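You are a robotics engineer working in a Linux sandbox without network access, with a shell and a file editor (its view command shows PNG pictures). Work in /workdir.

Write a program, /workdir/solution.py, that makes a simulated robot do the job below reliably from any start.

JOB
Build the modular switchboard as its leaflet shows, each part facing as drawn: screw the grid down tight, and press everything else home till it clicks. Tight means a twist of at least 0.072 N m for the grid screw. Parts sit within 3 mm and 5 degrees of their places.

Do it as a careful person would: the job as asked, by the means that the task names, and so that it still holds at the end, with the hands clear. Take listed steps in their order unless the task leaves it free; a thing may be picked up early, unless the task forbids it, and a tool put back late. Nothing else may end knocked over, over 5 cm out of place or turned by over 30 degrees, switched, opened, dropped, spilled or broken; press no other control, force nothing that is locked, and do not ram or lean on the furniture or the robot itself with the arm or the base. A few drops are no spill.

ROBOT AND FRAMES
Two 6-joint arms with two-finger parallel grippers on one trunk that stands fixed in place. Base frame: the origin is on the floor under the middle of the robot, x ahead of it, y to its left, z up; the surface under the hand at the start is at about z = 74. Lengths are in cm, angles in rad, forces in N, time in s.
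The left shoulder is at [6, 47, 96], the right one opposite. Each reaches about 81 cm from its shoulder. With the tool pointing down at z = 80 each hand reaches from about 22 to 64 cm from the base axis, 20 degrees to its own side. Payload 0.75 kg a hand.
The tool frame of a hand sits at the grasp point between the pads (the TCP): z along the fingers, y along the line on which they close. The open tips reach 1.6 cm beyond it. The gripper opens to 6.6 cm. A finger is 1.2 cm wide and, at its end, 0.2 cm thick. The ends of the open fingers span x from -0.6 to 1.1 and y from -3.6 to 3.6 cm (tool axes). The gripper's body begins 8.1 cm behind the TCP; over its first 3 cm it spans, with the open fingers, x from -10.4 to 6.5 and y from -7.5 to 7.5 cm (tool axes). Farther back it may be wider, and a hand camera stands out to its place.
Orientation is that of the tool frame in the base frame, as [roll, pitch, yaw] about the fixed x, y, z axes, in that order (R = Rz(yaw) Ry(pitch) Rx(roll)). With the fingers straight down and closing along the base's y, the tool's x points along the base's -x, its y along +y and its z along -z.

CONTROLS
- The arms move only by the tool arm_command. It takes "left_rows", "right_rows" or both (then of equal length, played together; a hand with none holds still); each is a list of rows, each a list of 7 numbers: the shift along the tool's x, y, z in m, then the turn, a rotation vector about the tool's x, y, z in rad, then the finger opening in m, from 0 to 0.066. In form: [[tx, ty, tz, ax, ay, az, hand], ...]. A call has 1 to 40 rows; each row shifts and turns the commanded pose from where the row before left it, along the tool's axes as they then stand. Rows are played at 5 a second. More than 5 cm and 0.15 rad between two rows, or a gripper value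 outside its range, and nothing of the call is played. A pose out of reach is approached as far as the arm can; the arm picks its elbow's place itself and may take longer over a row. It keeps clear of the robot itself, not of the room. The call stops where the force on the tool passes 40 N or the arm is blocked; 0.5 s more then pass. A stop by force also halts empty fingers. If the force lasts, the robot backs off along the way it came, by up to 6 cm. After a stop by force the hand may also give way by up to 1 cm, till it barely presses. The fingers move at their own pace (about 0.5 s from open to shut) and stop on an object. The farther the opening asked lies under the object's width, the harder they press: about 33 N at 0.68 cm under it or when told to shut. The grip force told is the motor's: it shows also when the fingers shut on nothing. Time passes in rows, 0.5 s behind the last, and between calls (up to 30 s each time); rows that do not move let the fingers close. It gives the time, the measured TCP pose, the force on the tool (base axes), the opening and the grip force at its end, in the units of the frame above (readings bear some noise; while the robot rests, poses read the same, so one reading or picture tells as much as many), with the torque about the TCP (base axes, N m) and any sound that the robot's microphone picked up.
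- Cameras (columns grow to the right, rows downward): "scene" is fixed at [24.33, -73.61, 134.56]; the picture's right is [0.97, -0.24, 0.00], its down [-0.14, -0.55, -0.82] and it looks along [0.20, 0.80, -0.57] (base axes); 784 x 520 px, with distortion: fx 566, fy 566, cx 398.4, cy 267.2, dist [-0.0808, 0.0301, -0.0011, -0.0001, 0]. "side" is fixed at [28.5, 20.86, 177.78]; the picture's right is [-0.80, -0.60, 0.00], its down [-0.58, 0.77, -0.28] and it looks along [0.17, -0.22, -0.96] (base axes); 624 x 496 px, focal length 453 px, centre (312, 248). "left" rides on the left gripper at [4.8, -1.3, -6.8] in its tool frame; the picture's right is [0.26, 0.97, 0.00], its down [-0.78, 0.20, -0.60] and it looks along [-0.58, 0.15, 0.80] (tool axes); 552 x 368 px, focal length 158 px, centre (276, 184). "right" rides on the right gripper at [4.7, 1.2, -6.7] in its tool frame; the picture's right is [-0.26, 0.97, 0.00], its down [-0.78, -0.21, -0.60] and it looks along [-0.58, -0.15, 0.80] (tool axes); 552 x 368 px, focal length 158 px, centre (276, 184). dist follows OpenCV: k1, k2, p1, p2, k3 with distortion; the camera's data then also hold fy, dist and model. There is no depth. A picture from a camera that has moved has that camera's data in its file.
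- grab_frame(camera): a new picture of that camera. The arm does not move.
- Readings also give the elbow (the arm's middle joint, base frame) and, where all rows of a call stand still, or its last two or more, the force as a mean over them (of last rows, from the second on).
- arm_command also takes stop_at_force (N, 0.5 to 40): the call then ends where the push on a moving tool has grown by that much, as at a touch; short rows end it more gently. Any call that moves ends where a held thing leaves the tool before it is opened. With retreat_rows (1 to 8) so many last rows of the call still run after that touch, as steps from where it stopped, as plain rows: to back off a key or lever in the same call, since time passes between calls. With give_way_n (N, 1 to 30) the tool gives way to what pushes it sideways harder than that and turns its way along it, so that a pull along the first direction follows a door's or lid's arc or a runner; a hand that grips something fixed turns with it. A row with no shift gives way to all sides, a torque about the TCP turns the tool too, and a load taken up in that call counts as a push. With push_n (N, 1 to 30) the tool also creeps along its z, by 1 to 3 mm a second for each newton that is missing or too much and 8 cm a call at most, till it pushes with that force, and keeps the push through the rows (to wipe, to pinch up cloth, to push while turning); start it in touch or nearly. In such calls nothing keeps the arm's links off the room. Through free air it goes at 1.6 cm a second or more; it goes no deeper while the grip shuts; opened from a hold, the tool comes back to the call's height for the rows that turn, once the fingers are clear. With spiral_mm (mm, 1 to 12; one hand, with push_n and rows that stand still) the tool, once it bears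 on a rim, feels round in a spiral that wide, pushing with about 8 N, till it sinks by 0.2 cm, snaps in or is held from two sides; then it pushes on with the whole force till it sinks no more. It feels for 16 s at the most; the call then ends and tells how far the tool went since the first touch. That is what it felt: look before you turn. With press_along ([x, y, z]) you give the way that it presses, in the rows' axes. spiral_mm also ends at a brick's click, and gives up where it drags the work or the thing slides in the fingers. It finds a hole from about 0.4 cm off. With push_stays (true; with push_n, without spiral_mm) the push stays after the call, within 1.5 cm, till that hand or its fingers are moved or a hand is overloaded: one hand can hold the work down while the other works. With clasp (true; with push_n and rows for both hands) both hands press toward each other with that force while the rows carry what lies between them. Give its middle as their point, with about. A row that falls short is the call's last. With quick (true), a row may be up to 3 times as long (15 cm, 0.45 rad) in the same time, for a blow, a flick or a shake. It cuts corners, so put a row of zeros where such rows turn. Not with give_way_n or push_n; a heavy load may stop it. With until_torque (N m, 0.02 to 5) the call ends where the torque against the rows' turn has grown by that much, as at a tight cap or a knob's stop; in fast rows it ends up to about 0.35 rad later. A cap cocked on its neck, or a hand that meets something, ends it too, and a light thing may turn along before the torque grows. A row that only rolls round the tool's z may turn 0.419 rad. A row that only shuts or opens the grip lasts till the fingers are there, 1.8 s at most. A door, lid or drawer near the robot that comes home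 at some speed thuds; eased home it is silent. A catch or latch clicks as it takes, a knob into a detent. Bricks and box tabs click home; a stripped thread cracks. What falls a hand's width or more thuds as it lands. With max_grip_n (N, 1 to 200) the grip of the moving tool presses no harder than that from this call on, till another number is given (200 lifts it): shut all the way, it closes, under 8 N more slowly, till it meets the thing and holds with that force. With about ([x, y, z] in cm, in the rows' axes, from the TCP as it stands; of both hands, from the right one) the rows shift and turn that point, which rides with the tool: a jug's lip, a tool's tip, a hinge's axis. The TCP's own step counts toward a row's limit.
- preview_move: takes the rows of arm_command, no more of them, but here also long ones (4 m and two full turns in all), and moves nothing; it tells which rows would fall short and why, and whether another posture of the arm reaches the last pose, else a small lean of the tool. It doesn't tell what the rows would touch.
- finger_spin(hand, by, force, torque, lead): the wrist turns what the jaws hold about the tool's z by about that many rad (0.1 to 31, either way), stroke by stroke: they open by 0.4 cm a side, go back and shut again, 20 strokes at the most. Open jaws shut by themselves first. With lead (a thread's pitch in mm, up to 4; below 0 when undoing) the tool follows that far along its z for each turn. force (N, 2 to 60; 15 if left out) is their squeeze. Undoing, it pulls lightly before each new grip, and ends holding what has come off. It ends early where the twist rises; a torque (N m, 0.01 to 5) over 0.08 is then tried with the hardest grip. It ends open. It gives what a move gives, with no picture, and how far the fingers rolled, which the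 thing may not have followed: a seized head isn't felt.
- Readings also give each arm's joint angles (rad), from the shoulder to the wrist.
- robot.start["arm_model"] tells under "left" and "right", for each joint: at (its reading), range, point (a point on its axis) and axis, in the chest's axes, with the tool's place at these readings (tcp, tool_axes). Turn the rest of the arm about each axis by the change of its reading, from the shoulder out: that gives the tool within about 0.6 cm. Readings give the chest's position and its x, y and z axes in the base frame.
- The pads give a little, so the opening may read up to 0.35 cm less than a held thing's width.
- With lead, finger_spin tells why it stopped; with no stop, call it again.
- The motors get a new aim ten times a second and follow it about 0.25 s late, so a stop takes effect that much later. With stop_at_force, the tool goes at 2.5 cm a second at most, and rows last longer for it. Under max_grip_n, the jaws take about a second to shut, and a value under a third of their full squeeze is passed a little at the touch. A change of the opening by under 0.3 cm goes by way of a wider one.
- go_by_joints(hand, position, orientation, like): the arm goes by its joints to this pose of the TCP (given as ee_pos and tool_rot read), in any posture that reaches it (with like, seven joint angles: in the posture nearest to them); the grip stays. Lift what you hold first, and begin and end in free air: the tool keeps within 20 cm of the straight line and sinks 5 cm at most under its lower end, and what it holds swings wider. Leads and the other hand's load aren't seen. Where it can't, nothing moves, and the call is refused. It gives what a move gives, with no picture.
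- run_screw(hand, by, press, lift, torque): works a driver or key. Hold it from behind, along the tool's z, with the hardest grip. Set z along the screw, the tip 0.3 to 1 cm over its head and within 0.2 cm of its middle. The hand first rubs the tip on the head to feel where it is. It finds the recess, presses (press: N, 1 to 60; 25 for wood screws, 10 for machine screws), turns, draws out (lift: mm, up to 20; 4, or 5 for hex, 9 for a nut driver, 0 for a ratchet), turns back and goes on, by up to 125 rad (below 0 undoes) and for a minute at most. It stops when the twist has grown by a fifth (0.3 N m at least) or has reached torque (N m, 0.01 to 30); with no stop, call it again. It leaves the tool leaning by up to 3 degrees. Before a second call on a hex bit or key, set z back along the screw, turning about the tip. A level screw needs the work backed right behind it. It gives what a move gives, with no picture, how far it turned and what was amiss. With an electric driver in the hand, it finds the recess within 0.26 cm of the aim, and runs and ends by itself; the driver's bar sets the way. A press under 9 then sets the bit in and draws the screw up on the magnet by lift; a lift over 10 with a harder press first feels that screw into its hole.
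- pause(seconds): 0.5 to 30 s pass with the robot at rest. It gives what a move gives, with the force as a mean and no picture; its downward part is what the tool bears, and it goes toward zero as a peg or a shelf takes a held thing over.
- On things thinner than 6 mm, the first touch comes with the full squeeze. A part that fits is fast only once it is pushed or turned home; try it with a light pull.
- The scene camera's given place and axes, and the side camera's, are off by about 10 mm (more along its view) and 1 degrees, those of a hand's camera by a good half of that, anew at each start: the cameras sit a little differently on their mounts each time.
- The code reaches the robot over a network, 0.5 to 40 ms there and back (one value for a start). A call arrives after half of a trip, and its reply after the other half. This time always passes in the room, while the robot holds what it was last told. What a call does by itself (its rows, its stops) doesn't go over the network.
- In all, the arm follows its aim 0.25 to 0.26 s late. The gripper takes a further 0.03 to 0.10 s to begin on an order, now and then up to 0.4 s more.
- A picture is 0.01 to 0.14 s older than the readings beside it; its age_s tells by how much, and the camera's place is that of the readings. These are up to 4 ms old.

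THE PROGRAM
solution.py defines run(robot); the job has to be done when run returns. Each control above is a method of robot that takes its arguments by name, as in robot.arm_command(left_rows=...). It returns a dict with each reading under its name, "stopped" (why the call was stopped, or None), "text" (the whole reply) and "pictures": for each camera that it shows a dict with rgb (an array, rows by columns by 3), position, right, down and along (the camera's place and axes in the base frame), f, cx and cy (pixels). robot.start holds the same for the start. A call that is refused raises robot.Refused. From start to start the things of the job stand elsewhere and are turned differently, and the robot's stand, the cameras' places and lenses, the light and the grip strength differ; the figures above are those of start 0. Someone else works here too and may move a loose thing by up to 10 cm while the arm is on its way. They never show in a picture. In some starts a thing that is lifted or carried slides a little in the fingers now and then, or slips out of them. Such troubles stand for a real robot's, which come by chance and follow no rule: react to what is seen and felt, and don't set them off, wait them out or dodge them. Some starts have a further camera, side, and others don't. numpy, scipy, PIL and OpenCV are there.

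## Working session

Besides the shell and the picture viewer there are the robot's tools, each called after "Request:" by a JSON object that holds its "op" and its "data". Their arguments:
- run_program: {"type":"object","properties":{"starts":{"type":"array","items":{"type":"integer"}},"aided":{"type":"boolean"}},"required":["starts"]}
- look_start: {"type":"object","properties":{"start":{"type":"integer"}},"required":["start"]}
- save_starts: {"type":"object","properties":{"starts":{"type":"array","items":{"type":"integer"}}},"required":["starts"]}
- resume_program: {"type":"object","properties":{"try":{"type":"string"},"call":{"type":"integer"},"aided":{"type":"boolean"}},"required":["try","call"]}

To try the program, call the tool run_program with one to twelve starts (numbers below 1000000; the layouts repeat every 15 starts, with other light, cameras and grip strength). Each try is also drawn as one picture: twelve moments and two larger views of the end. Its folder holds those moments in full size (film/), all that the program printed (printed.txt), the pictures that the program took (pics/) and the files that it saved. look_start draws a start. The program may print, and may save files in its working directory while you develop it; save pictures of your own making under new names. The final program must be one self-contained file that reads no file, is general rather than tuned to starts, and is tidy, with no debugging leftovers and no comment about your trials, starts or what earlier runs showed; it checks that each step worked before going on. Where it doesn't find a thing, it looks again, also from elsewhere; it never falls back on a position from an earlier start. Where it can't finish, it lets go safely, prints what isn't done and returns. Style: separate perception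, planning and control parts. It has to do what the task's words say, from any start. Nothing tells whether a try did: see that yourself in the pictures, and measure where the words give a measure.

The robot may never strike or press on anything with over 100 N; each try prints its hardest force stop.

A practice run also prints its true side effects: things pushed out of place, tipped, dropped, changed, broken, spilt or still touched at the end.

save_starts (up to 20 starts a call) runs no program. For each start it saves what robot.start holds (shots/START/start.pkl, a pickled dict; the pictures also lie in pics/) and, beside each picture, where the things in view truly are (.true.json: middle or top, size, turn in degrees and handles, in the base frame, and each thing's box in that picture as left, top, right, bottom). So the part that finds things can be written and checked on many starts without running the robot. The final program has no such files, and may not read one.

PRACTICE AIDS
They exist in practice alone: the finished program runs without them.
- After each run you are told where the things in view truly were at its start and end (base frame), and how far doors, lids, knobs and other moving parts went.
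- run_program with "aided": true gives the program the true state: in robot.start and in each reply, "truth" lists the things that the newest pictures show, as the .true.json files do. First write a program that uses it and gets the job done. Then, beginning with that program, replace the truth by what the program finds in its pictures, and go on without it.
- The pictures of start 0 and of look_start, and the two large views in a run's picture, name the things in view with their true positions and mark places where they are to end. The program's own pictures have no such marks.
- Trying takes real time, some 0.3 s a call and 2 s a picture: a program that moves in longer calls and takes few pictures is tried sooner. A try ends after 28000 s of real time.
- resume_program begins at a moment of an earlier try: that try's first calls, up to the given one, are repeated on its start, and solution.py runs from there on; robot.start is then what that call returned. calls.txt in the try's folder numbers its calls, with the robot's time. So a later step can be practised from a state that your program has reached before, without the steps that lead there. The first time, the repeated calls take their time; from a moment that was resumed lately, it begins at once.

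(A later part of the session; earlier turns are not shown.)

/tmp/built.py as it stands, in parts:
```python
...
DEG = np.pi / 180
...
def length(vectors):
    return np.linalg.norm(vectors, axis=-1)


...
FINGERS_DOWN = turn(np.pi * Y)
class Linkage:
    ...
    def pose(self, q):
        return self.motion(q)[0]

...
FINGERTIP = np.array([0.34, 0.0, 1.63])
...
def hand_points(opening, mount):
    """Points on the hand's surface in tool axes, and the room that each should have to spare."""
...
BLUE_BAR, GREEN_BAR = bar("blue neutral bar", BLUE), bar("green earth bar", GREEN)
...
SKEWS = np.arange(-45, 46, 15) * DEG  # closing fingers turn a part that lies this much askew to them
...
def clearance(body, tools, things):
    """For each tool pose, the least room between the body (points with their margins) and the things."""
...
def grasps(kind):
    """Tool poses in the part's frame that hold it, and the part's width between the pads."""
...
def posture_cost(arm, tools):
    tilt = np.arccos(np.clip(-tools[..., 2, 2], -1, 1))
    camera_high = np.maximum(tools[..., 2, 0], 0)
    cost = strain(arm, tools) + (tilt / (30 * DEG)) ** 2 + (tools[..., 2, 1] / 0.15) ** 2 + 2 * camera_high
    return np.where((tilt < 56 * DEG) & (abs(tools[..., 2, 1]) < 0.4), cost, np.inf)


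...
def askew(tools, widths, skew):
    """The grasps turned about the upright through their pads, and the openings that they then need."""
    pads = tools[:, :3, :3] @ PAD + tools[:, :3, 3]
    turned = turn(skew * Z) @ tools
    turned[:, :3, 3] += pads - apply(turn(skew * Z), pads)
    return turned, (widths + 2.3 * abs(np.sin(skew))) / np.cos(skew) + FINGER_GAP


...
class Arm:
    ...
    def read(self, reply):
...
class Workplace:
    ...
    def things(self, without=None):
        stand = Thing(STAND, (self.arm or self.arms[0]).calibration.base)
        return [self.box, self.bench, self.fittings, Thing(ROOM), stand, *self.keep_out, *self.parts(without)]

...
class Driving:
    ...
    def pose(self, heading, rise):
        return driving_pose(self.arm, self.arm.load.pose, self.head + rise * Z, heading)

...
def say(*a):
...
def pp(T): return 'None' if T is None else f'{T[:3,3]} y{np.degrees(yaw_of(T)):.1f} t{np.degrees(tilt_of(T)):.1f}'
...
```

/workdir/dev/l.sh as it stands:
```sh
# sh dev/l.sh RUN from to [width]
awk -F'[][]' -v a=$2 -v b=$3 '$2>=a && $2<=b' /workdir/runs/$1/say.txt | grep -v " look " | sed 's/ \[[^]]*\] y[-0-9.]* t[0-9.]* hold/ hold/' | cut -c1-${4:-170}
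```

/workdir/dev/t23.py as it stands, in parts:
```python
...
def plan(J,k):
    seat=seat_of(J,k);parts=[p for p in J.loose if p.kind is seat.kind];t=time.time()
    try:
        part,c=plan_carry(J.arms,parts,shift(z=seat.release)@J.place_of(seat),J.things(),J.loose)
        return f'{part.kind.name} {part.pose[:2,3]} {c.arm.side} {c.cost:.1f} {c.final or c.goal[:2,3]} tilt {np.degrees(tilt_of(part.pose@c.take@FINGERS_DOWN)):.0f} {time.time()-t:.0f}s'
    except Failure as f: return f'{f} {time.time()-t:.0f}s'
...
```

```bash
cd /workdir && cat dev/t23.py; cat dev/ed.py; grep -E "found|FAIL|PLAN|lost|spotted" runs/057_start49/say.txt | grep -E "bar|FAIL|screw" | cut -c1-190 | head -8;  grep -E "found|FAIL|PLAN|lost|spotted|SEAT" runs/057_start53/say.txt | grep -E "screw|FAIL|spotted" | cut -c1-190 | head -14; python3 -m dev.tr 057_start53 'grid screw' 0 2000 | cut -c1-150 | head -8;  python3 -m dev.tr 057_start49 'green' 0 2000 | cut -c1-150 | head -4
```

```text
from dev.S import *
import collections
def st(run,k):
    LG=readlog(run);J=load_state(f'/workdir/runs/{run}/state{k}.pkl',Replayer(LG,0));return J
def seat_of(J,k): return J.seats[k-1 if k<6 else k-4]
def plan(J,k):
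    seat=seat_of(J,k);parts=[p for p in J.loose if p.kind is seat.kind];t=time.time()
    try:
        part,c=plan_carry(J.arms,parts,shift(z=seat.release)@J.place_of(seat),J.things(),J.loose)
        return f'{part.kind.name} {part.pose[:2,3]} {c.arm.side} {c.cost:.1f} {c.final or c.goal[:2,3]} tilt {np.degrees(tilt_of(part.pose@c.take@FINGERS_DOWN)):.0f} {time.time()-t:.0f}s'
    except Failure as f: return f'{f} {time.time()-t:.0f}s'
if __name__=='__main__':
    for a in sys.argv[1:]:
        r,k=a.split(':');print(a,plan(st(r if '_' in r else '051_start'+r,int(k)),int(k)),flush=True)
import re
def sub(f,a,b):
    p='/workdir/src/'+{'a':'a_geometry','b':'b_models','c':'c_perception','d':'d_planning','e':'e_control','f':'f_job'}[f]+'.py';s=open(p).read()
    if '...' in a.split('\n'):
        x,y=a.split('\n...\n');assert s.count(x)==1,(s.count(x),x);i=s.index(x);j=s.index(y,i+len(x))+len(y);s=s[:i]+b+s[j:]
    else:
        assert s.count(a)==1,(s.count(a),a);s=s.replace(a,b)
    open(p,'w').write(s)
[135] found screwdriver [15.41 -9.67 0.7 ] y0.5 t87.2 0.0
[135] found green earth bar [18.53 -30.3 0.03] y-1.0 t0.3 0.96 0.0
[135] found blue neutral bar [13.98 -16.31 0.06] y46.1 t0.2 0.92 0.0
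[135] found grid screw [12.32 -24.43 0. ] y0.0 t0.0 0.94 0.0
[135] found grid screw [17.92 -39.13 0.01] y0.0 t0.0 0.93 0.0
[135] PLAN blue neutral bar [13.98 -16.31 0.06] y46.1 t0.2 right 17.23 [ 7.4 -18.5 0. ] y180.0 t0.0 tool [15. -17.7 1.9] y166.1 t12.1 [ 7.4 -16.87 1.83] y-90.0 t12.0
[156] PLAN blue neutral bar [ 7.4 -18.5 0. ] y180.0 t0.0 right 13.28 True tool [ 7.4 -20.73 1.98] y90.0 t18.0 [3. -2.23 2.74] y90.0 t18.0
[186] FAILURE no hand can take the green earth bar where it lies
[135] found screwdriver [15.41 -9.67 0.65] y0.3 t86.8 0.0
[135] found grid screw [18.27 -29.65 0.01] y-0.0 t0.0 0.95 0.0
[135] found grid screw [15.24 -14.79 0.01] y-0.0 t0.0 0.9 0.0
[260] SEAT 4 fit the grid screw call 259 t 378.3
[260] PLAN grid screw [18.27 -29.65 0.01] y-0.0 t0.0 right 5.8 True tool [18.14 -29.73 2.88] y30.0 t24.0 [-0.13 -9.07 6.52] y30.0 t24.0
[381] SEAT 5 fit the grid screw call 381 t 550.7
[381] PLAN grid screw [15.24 -14.79 0.01] y-0.0 t0.0 right 13.68 True tool [14.56 -15.18 2.77] y30.0 t42.0 [-0.39 8.32 6.42] y60.0 t42.0
[384] lost grid screw [15.24 -14.79 0.01] y-0.0 t0.0
[384] FAILURE the grid screw is not where it was
[391] spotted [11.14 -9.58 0.27] y-143.6 t83.4 0.73 0.73
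[391] found grid screw [11.15 -9.57 0.29] y-142.3 t84.8 0.0
[391] FAILURE no hand can take the grid screw where it lies
[392] FAILURE no hand can take the grid screw where it lies
[393] FAILURE no hand can take the grid screw where it lies
0 [ 15.2 -14.8 0.9] z[0. 1.8] y118 t0 | [ 18.2 -29.6 0.9] z[0. 1.8] y179 t0
272 [ 15.2 -14.8 0.9] z[0. 1.8] y118 t0 | [ 18.4 -29.6 2.6] z[1.7 3.5] y179 t0
274 [ 15.2 -14.8 0.9] z[0. 1.8] y118 t0 | [ 0. -8.8 9. ] z[8.1 9.9] y179 t0
275 [ 15.2 -14.8 0.9] z[0. 1.8] y118 t0 | [ 0.1 -8.9 8.7] z[7.8 9.6] y179 t0
278 [ 15.2 -14.8 0.9] z[0. 1.8] y118 t0 | [ 0.1 -9.1 6.4] z[5.5 7.3] y179 t1
280 [ 15.2 -14.8 0.9] z[0. 1.8] y118 t0 | [ 0. -9.1 6.4] z[5.5 7.3] y179 t1
281 [ 15.2 -14.8 0.9] z[0. 1.8] y118 t0 | [ 0. -9.1 6. ] z[5.1 6.9] y179 t1
282 [ 15.2 -14.8 0.9] z[0. 1.8] y118 t0 | [-0.1 -9.1 5.8] z[4.9 6.7] y179 t1
0 [ 18.4 -30.3 0.7] z[0. 1.4] y-1 t0
```

```bash
cd /workdir && python3 -m dev.tr 057_start53 'grid screw' 370 2000 | cut -c1-150 | head -8; grep found runs/057_start49/say.txt | cut -c13-70 | awk -F'[][]' '{split($2,a," "); if (a[1]>6) print}' | head -12; cat > /tmp/a.py <<'E'
from dev.t23 import *
J=st('057_start49',2);part=[p for p in J.loose if p.kind is GREEN_BAR][0];arm=J.arms[1];th=J.things(part)
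tools,w=grasps(part.kind)
for skew in SKEWS[1:-1]:
    t,o=askew(part.pose@tools,w,skew);pc=posture_cost(arm,t);ok=np.flatnonzero(pc<30)
    rooms=np.array([[clearance(hand_points(o[0],arm.calibration.mount),t[ok],[x]) for x in th]])[0]
    best=np.argsort(-rooms.min(0))[:2]
    print(round(skew/DEG),len(ok),[(pp(t[ok[b]]@FINGERS_DOWN),round(pc[ok[b]],1),round(rooms[:,b].min(),2),getattr(getattr(th[rooms[:,b].argmin()],'kind',0),'name',rooms[:,b].argmin())) for b in best])
E
python3 - < /tmp/a.py; python3 -m dev.show 1 057_start49:128,131 057_start53:384,391
```

```text
370 [ 15.2 -14.8 0.9] z[0. 1.8] y118 t0 | [-0.1 -9. 4.1] z[3.2 5. ] y157 t0
372 [ 15.2 -14.8 0.9] z[0. 1.8] y118 t0 | [-0.1 -9. 4.1] z[3.2 5. ] y155 t0
382 [ 12.7 -11.7 0.4] z[-0.3 1. ] y131 t79 | [-0.1 -9. 4.1] z[3.2 5. ] y155 t0
383 [10.4 -8.9 0.3] z[-0.4 1.1] y128 t80 | [-0.1 -9. 4.1] z[3.2 5. ] y155 t0
screwdriver [15.41 -9.67 0.7 ] y0.5 t87.2 0.0
cover plate [11.61 27.08 2.19] y0.2 t0.1 1.05 0.0
fan regulator [ 8. -35.03 0.05] y0.1 t0.2 1.08 0.0
socket [ 8.03 -27.51 0.01] y0.1 t0.1 1.06 0.0
green earth bar [18.53 -30.3 0.03] y-1.0 t0.3 0.96 0.0
blue neutral bar [13.98 -16.31 0.06] y46.1 t0.2 0.92 0.0
regulator knob [14.09 -37.72 0.03] y20.0 t0.2 0.97 0.0
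grid screw [12.32 -24.43 0. ] y0.0 t0.0 0.94 0.0
grid screw [17.92 -39.13 0.01] y0.0 t0.0 0.93 0.0
-30 57 [('[ 17.97 -33.36   1.44] y-120.8 t42.0', np.float64(3.3), np.float64(-0.71), np.int64(3)), ('[ 18.17 -33.02   1.84] y59.3 t48.0', np.float64(2.6), np.float64(-0.71), np.int64(3))]
-15 65 [('[ 18.27 -33.24   1.72] y-105.9 t24.0', np.float64(1.5), np.float64(-0.6), np.int64(3)), ('[ 18.3  -33.14   1.8 ] y-105.9 t18.0', np.float64(1.0), np.float64(-0.62), np.int64(3))]
0 69 [('[ 18.48 -32.84   1.96] y-91.0 t0.3', np.float64(0.3), np.float64(-0.57), np.int64(3)), ('[ 18.49 -32.16   1.96] y89.0 t0.3', np.float64(0.4), np.float64(-0.57), np.int64(3))]
15 73 [('[ 18.32 -31.85   1.8 ] y103.9 t18.0', np.float64(2.0), np.float64(-0.63), np.int64(3)), ('[ 18.36 -29.65   1.8 ] y103.9 t18.0', np.float64(4.4), np.float64(-0.67), np.int64(3))]
30 70 [('[ 18.19 -31.96   1.84] y-61.3 t48.0', np.float64(3.1), np.float64(-0.74), np.int64(3)), ('[ 18.   -31.62   1.44] y118.8 t42.0', np.float64(3.7), np.float64(-0.74), np.int64(3))]
```

View /workdir/v/a.png

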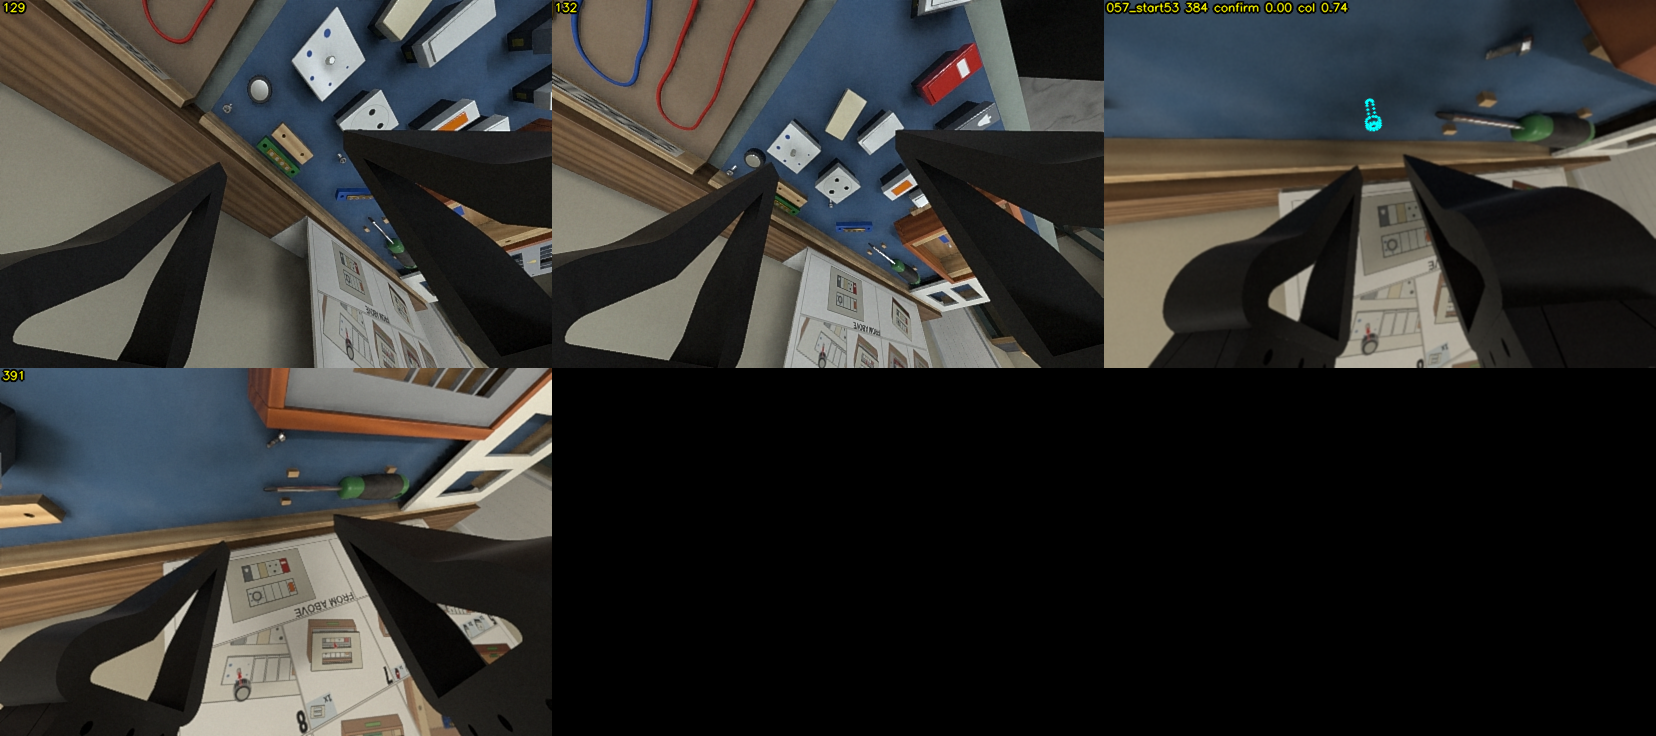

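```bash
cd /workdir && for r in 56 57 58; do grep -E "PLAN grid screw|turned|set down|FAILURE" runs/057_start$r/say.txt | head -7 | cut -c1-175; done; echo; grep -h -B1 "turned" runs/057*/say.txt | grep turned | cut -c1-120; cat > /tmp/a.py <<'E'
import glob,re
for f in sorted(glob.glob('/workdir/runs/0[3-5]*/say.txt')):
    L=open(f).read().split('\n');plan=held=''
    for i,l in enumerate(L):
        if ' PLAN ' in l: plan=l
        if '] at <' in l: held=l.split(']')[0]
        if 'left the tool' in l and any('FAILURE' in x for x in L[i+1:i+3]): print(f.split('/')[3],held,l.split(']')[0],plan.split('PLAN')[-1][:38],'|',L[i-1][:24])
E
python3 - < /tmp/a.py
```

```text
[150] set down <4 2 -9|0.0 -0.0 0.2> [3.9 4.2 0.5]
[170] set down <12 7 1|0.1 -0.2 -0.1> [7.1 5.8 -2.5]
[190] set down <12 5 17|0.2 -0.1 -0.3> [-8. -7.3 13.3]
[212] set down <0 4 2|-0.0 0.1 0.1> [-4.3 2.9 8.2]
[234] set down <12 11 8|0.3 -0.4 -0.1> [5.1 8. -2.4]
[288] set down <16 8 10|0.2 -0.2 -0.1> [-0.6 -2.2 7.4]
[309] set down <-2 7 4|0.2 -0.0 0.3> [7.1 10.9 -2.7]
[153] set down <9 18 5|0.5 -0.2 0.4> [3. 3.9 4.5]
[255] PLAN grid screw [ 6.92 -21.92 -0.01] y-0.0 t0.0 right 3.63 True tool [ 7.01 -21.87 2.87] y30.0 t12.0 [0.05 -8.92 6.53] y60.0 t12.0
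[437] PLAN grid screw [-1.66 -40.52 -0.01] y-0.0 t0.0 right 14.54 [-4.6 -15.5 0. ] y0.0 t0.0 tool [-1.57 -40.48 2.87] y30.0 t12.0 [-4.52 -15.45 2.88] y30.0 t12.0
[457] set down <3 8 2|0.0 0.0 0.1> [-3. -5.3 3.2]
[459] PLAN grid screw [-4.6 -15.5 0. ] y0.0 t0.0 left 3.14 True tool [-4.55 -15.58 2.88] y-60.0 t12.0 [0.05 9.08 6.53] y60.0 t12.0
[476] turned 0.63 0.5 [0.17 9.33 9.04] y60.0 t11.6 [0.04 9.07 5.66] y-0.8 t0.6
[476] FAILURE the grid screw has shifted in the fingers
[233] PLAN grid screw [-2.44 -32.23 0. ] y-0.0 t0.0 right 3.05 True tool [-2.35 -32.18 2.88] y30.0 t12.0 [0.05 -8.92 6.53] y60.0 t12.0
[370] PLAN grid screw [15.7 -28.71 0.51] y0.0 t0.0 right 11.36 True tool [15.7 -29.5 3.28] y90.0 t42.0 [-0.39 8.32 6.42] y60.0 t42.0
[437] FAILURE the arm was stopped on its way
[469] FAILURE no hand can take the grid screw where it lies
[470] FAILURE no hand can take the grid screw where it lies
[471] FAILURE no hand can take the grid screw where it lies
[472] FAILURE no hand can take the grid screw where it lies

[211] turned 2.4 0.45 [0.09 0.88 7.72] y-89.6 t1.9 [0.09 0.09 6.02] y0.4 t0.1
[799] turned 0.49 0.42 [3.31 3.2 11.2 ] y-89.8 t0.5 [3.33 3.52 6.65] y-0.0 t0.2
[1067] turned 0.47 0.67 [-3.4 -3.66 11.47] y90.6 t33.1 [-3.4 -3.34 6.67] y0.2 t0.1
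[1046] turned 0.77 0.41 [-3.14 2.34 9.68] y89.7 t22.9 [-3.15 2.39 5.1 ] y-0.2 t0.2
[506] turned -0.06 -0.02 [-0.25 9.11 8.33] y3.9 t36.5 [0.16 9.02 5.54] y-0.7 t0.2
[476] turned 0.63 0.5 [0.17 9.33 9.04] y60.0 t11.6 [0.04 9.07 5.66] y-0.8 t0.6
[1293] turned 0.49 0.41 [-3.39 -1.3 9.46] y-89.4 t0.3 [-3.37 -1.03 4.92] y0.2 t0.7
037_start12 [143 [147  blue neutral bar [12.1 -20.5 -0.01] y | [146] held 84 101 <-3 -4
051_start9 [167 [171  blue neutral bar [12.03 -20.53 0.02]  | [170] held 94 98 <3 1 1|
057_start45 [220 [224  blue neutral bar [-7.6 -30.5 0. ] y-9 | [223] held 136 140 <-2 1
057_start46 [150 [154  blue neutral bar [12.07 -20.5 0.01] y | [153] held 81 95 <-0 -0 
057_start48 [1028 [1032  driver -19.98 [-4. 13.13 2.95] [[-1.  | [1031] held 58 76 <-0 -5
057_start50 [1181 [1185  cover plate [11.61 27.04 2.25] y0.0 t | [1184] held 153 153 <-1 
057_start58 [378 [437  grid screw [15.7 -28.71 0.51] y0.0 t0 | [433] lower 0.8 <8 17 12
```

```bash
cd /workdir && cat > /tmp/a.py <<'E'
from dev.S import *
import re
for f in sorted(glob.glob('/workdir/runs/05[17]*/say.txt')):
    L=open(f).read().split('\n')
    for i,l in enumerate(L):
        if 'PLAN driver' in l:
            v=[float(x) for x in re.findall(r'-?\d+\.?\d*',l.split('driver')[1])];z=np.array(v[4:7]);o=np.array(v[7:10])
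            st=(FINGERTIP-o)@z;depth=length(FINGERTIP-o-st*z)
            nx=[x for x in L[i+1:i+9] if '] at <' in x or 'FAILURE' in x or '] held' in x or 'width' in x][:2]
            if abs(z[2])>.1 or 'FAIL' in str(nx): print(f.split('/')[3][:3],f.split('start')[1][:2],l.split(']')[0],f'c{v[0]:.0f} x{v[1]:.0f} pitch {np.degrees(np.arcsin(-z[2])):.0f} st {st:.1f} dp {depth:.2f}',*[x.split('] ',1)[1][:46] for x in nx])
E
python3 - < /tmp/a.py; sh dev/l.sh 057_start48 975 1010 150 | grep -v turn | tail -12
```

```text
051 6/ [457 c-6 x15 pitch 25 st 15.1 dp 0.90 at <-9 -8 20|-0.2 0.0 -0.1> [-0.3 0.7 12.1] held 60 84 <9 -4 -13|0.0 0.6 -0.1> w 3.3
057 45 [663 c0 x15 pitch 25 st 18.3 dp 0.57 at <20 -1 29|-0.1 -0.2 0.1> [-9. 4.9 3.3] held 26 54 <-143 13 301|0.0 -8.9 0.4> w 1.9
057 45 [930 c-11 x-4 pitch 25 st 18.1 dp 0.88 at <8 6 5|0.3 -0.4 -0.1> [-4.6 2. 3.2] width 2.66
057 45 [942 c-8 x-4 pitch 25 st 18.1 dp 0.88 at <2 6 5|0.2 0.0 0.0> [-4.3 0.8 2.4] width 2.63
057 45 [954 c-8 x-4 pitch 25 st 18.1 dp 0.88 at <1 3 2|-0.0 -0.0 0.1> [2.1 -0.3 0. ] width 2.6
057 45 [966 c-8 x-4 pitch 25 st 18.1 dp 0.88 at <1 5 -2|0.1 -0.3 0.3> [4.8 0.1 -4.2] width 2.6
057 45 [978 c-8 x-4 pitch 25 st 18.1 dp 0.88 at <10 -5 6|0.1 -0.1 -0.1> [3.1 -0.4 -1.9] held 54 77 <-76 -1 35|0.9 -2.5 0.2> w 2.83
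057 48 [517 c-7 x15 pitch 20 st 18.1 dp 0.95 at <1 4 51|0.0 0.0 -0.3> [-16. 11.3 9. ] FAILURE something keeps the hand from the scre
057 48 [672 c-7 x15 pitch 20 st 18.1 dp 0.95 at <13 9 40|0.0 -0.3 0.1> [-14. 8.7 5.7] FAILURE something keeps the hand from the scre
057 48 [699 c-8 x15 pitch 10 st 18.2 dp 1.01 at <8 8 66|0.1 0.0 -0.4> [-7.2 4.4 14.7] FAILURE something keeps the hand from the scre
057 48 [730 c-7 x15 pitch 20 st 18.1 dp 0.95 at <3 -2 46|-0.1 -0.2 -0.2> [-12.7 7.7 8.7] FAILURE something keeps the hand from the scre
057 48 [761 c-6 x15 pitch 20 st 18.1 dp 0.95 at <6 -10 55|-0.2 0.0 -0.1> [0.6 0.3 11. ] FAILURE something keeps the hand from the scre
057 48 [789 c-8 x15 pitch 10 st 18.2 dp 1.01 at <9 -25 68|-0.2 -0.5 -0.4> [-0.2 -0.5 13.4] FAILURE something keeps the hand from the scre
057 48 [817 c-10 x15 pitch 10 st 18.2 dp 1.01 at <18 5 22|-0.2 -0.3 0.3> [-8.5 6.4 2.7] held 55 74 <25 7 14|-0.5 -0.5 0.3> w 2.9
057 59 [493 c-8 x15 pitch 20 st 18.1 dp 0.95 at <5 0 56|-0.1 0.1 -0.3> [-2.6 2. 13.5] FAILURE something keeps the hand from the scre
057 59 [519 c-7 x15 pitch 10 st 18.2 dp 1.01 at <11 -32 73|-0.3 -0.5 -0.3> [9. -7.1 1. ] FAILURE something keeps the hand from the scre
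057 59 [547 c-9 x15 pitch 20 st 18.1 dp 0.95 at <-0 -1 50|0.0 -0.0 -0.1> [-6.1 4.4 10.3] FAILURE something keeps the hand from the scre
057 59 [575 c-7 x15 pitch 20 st 18.1 dp 0.95 at <8 -14 61|-0.2 -0.2 -0.1> [-14.5 8.3 7.5] FAILURE something keeps the hand from the scre
057 59 [603 c-9 x15 pitch 10 st 18.2 dp 1.01 at <25 -21 234|0.0 -1.1 -1.0> [-18.9 12.3 25.5 FAILURE something keeps the hand from the scre
057 59 [631 c-8 x15 pitch 10 st 18.2 dp 1.01 at <13 -32 227|-0.0 -0.8 -0.5> [-18.5 11.9 28. FAILURE something keeps the hand from the scre
057 59 [683 c-7 x14 pitch 25 st 18.1 dp 0.88 at <15 -1 34|-0.1 -0.3 0.0> [-7.1 4.6 2.5] held 54 72 <16 -8 15|-0.1 -0.4 -0.2> w 3.27
057 59 [922 c-13 x-4 pitch 10 st 18.2 dp 1.01 at <-1 -3 2|-0.1 0.0 -0.4> [1.3 0.3 1.3] held 48 76 <-4 -21 -8|0.1 0.2 -0.7> w 3.21
[977] tip 0.84 0.8 <1 -7 -7|0.0 0.5 -0.0> [0.03 -0.01 0.69] 0.86 248 252
[998] friction [0.14 0.11 0.12 0.1 0.04 0.11 0.07 0.01 0.07 -0.02 0. 0.01 0.06 0.05 0.11 0.08 0.12 0.08 0.11 0.15 0.1 ]
[1005] FAILURE the screwdriver's tip is not to be seen
```

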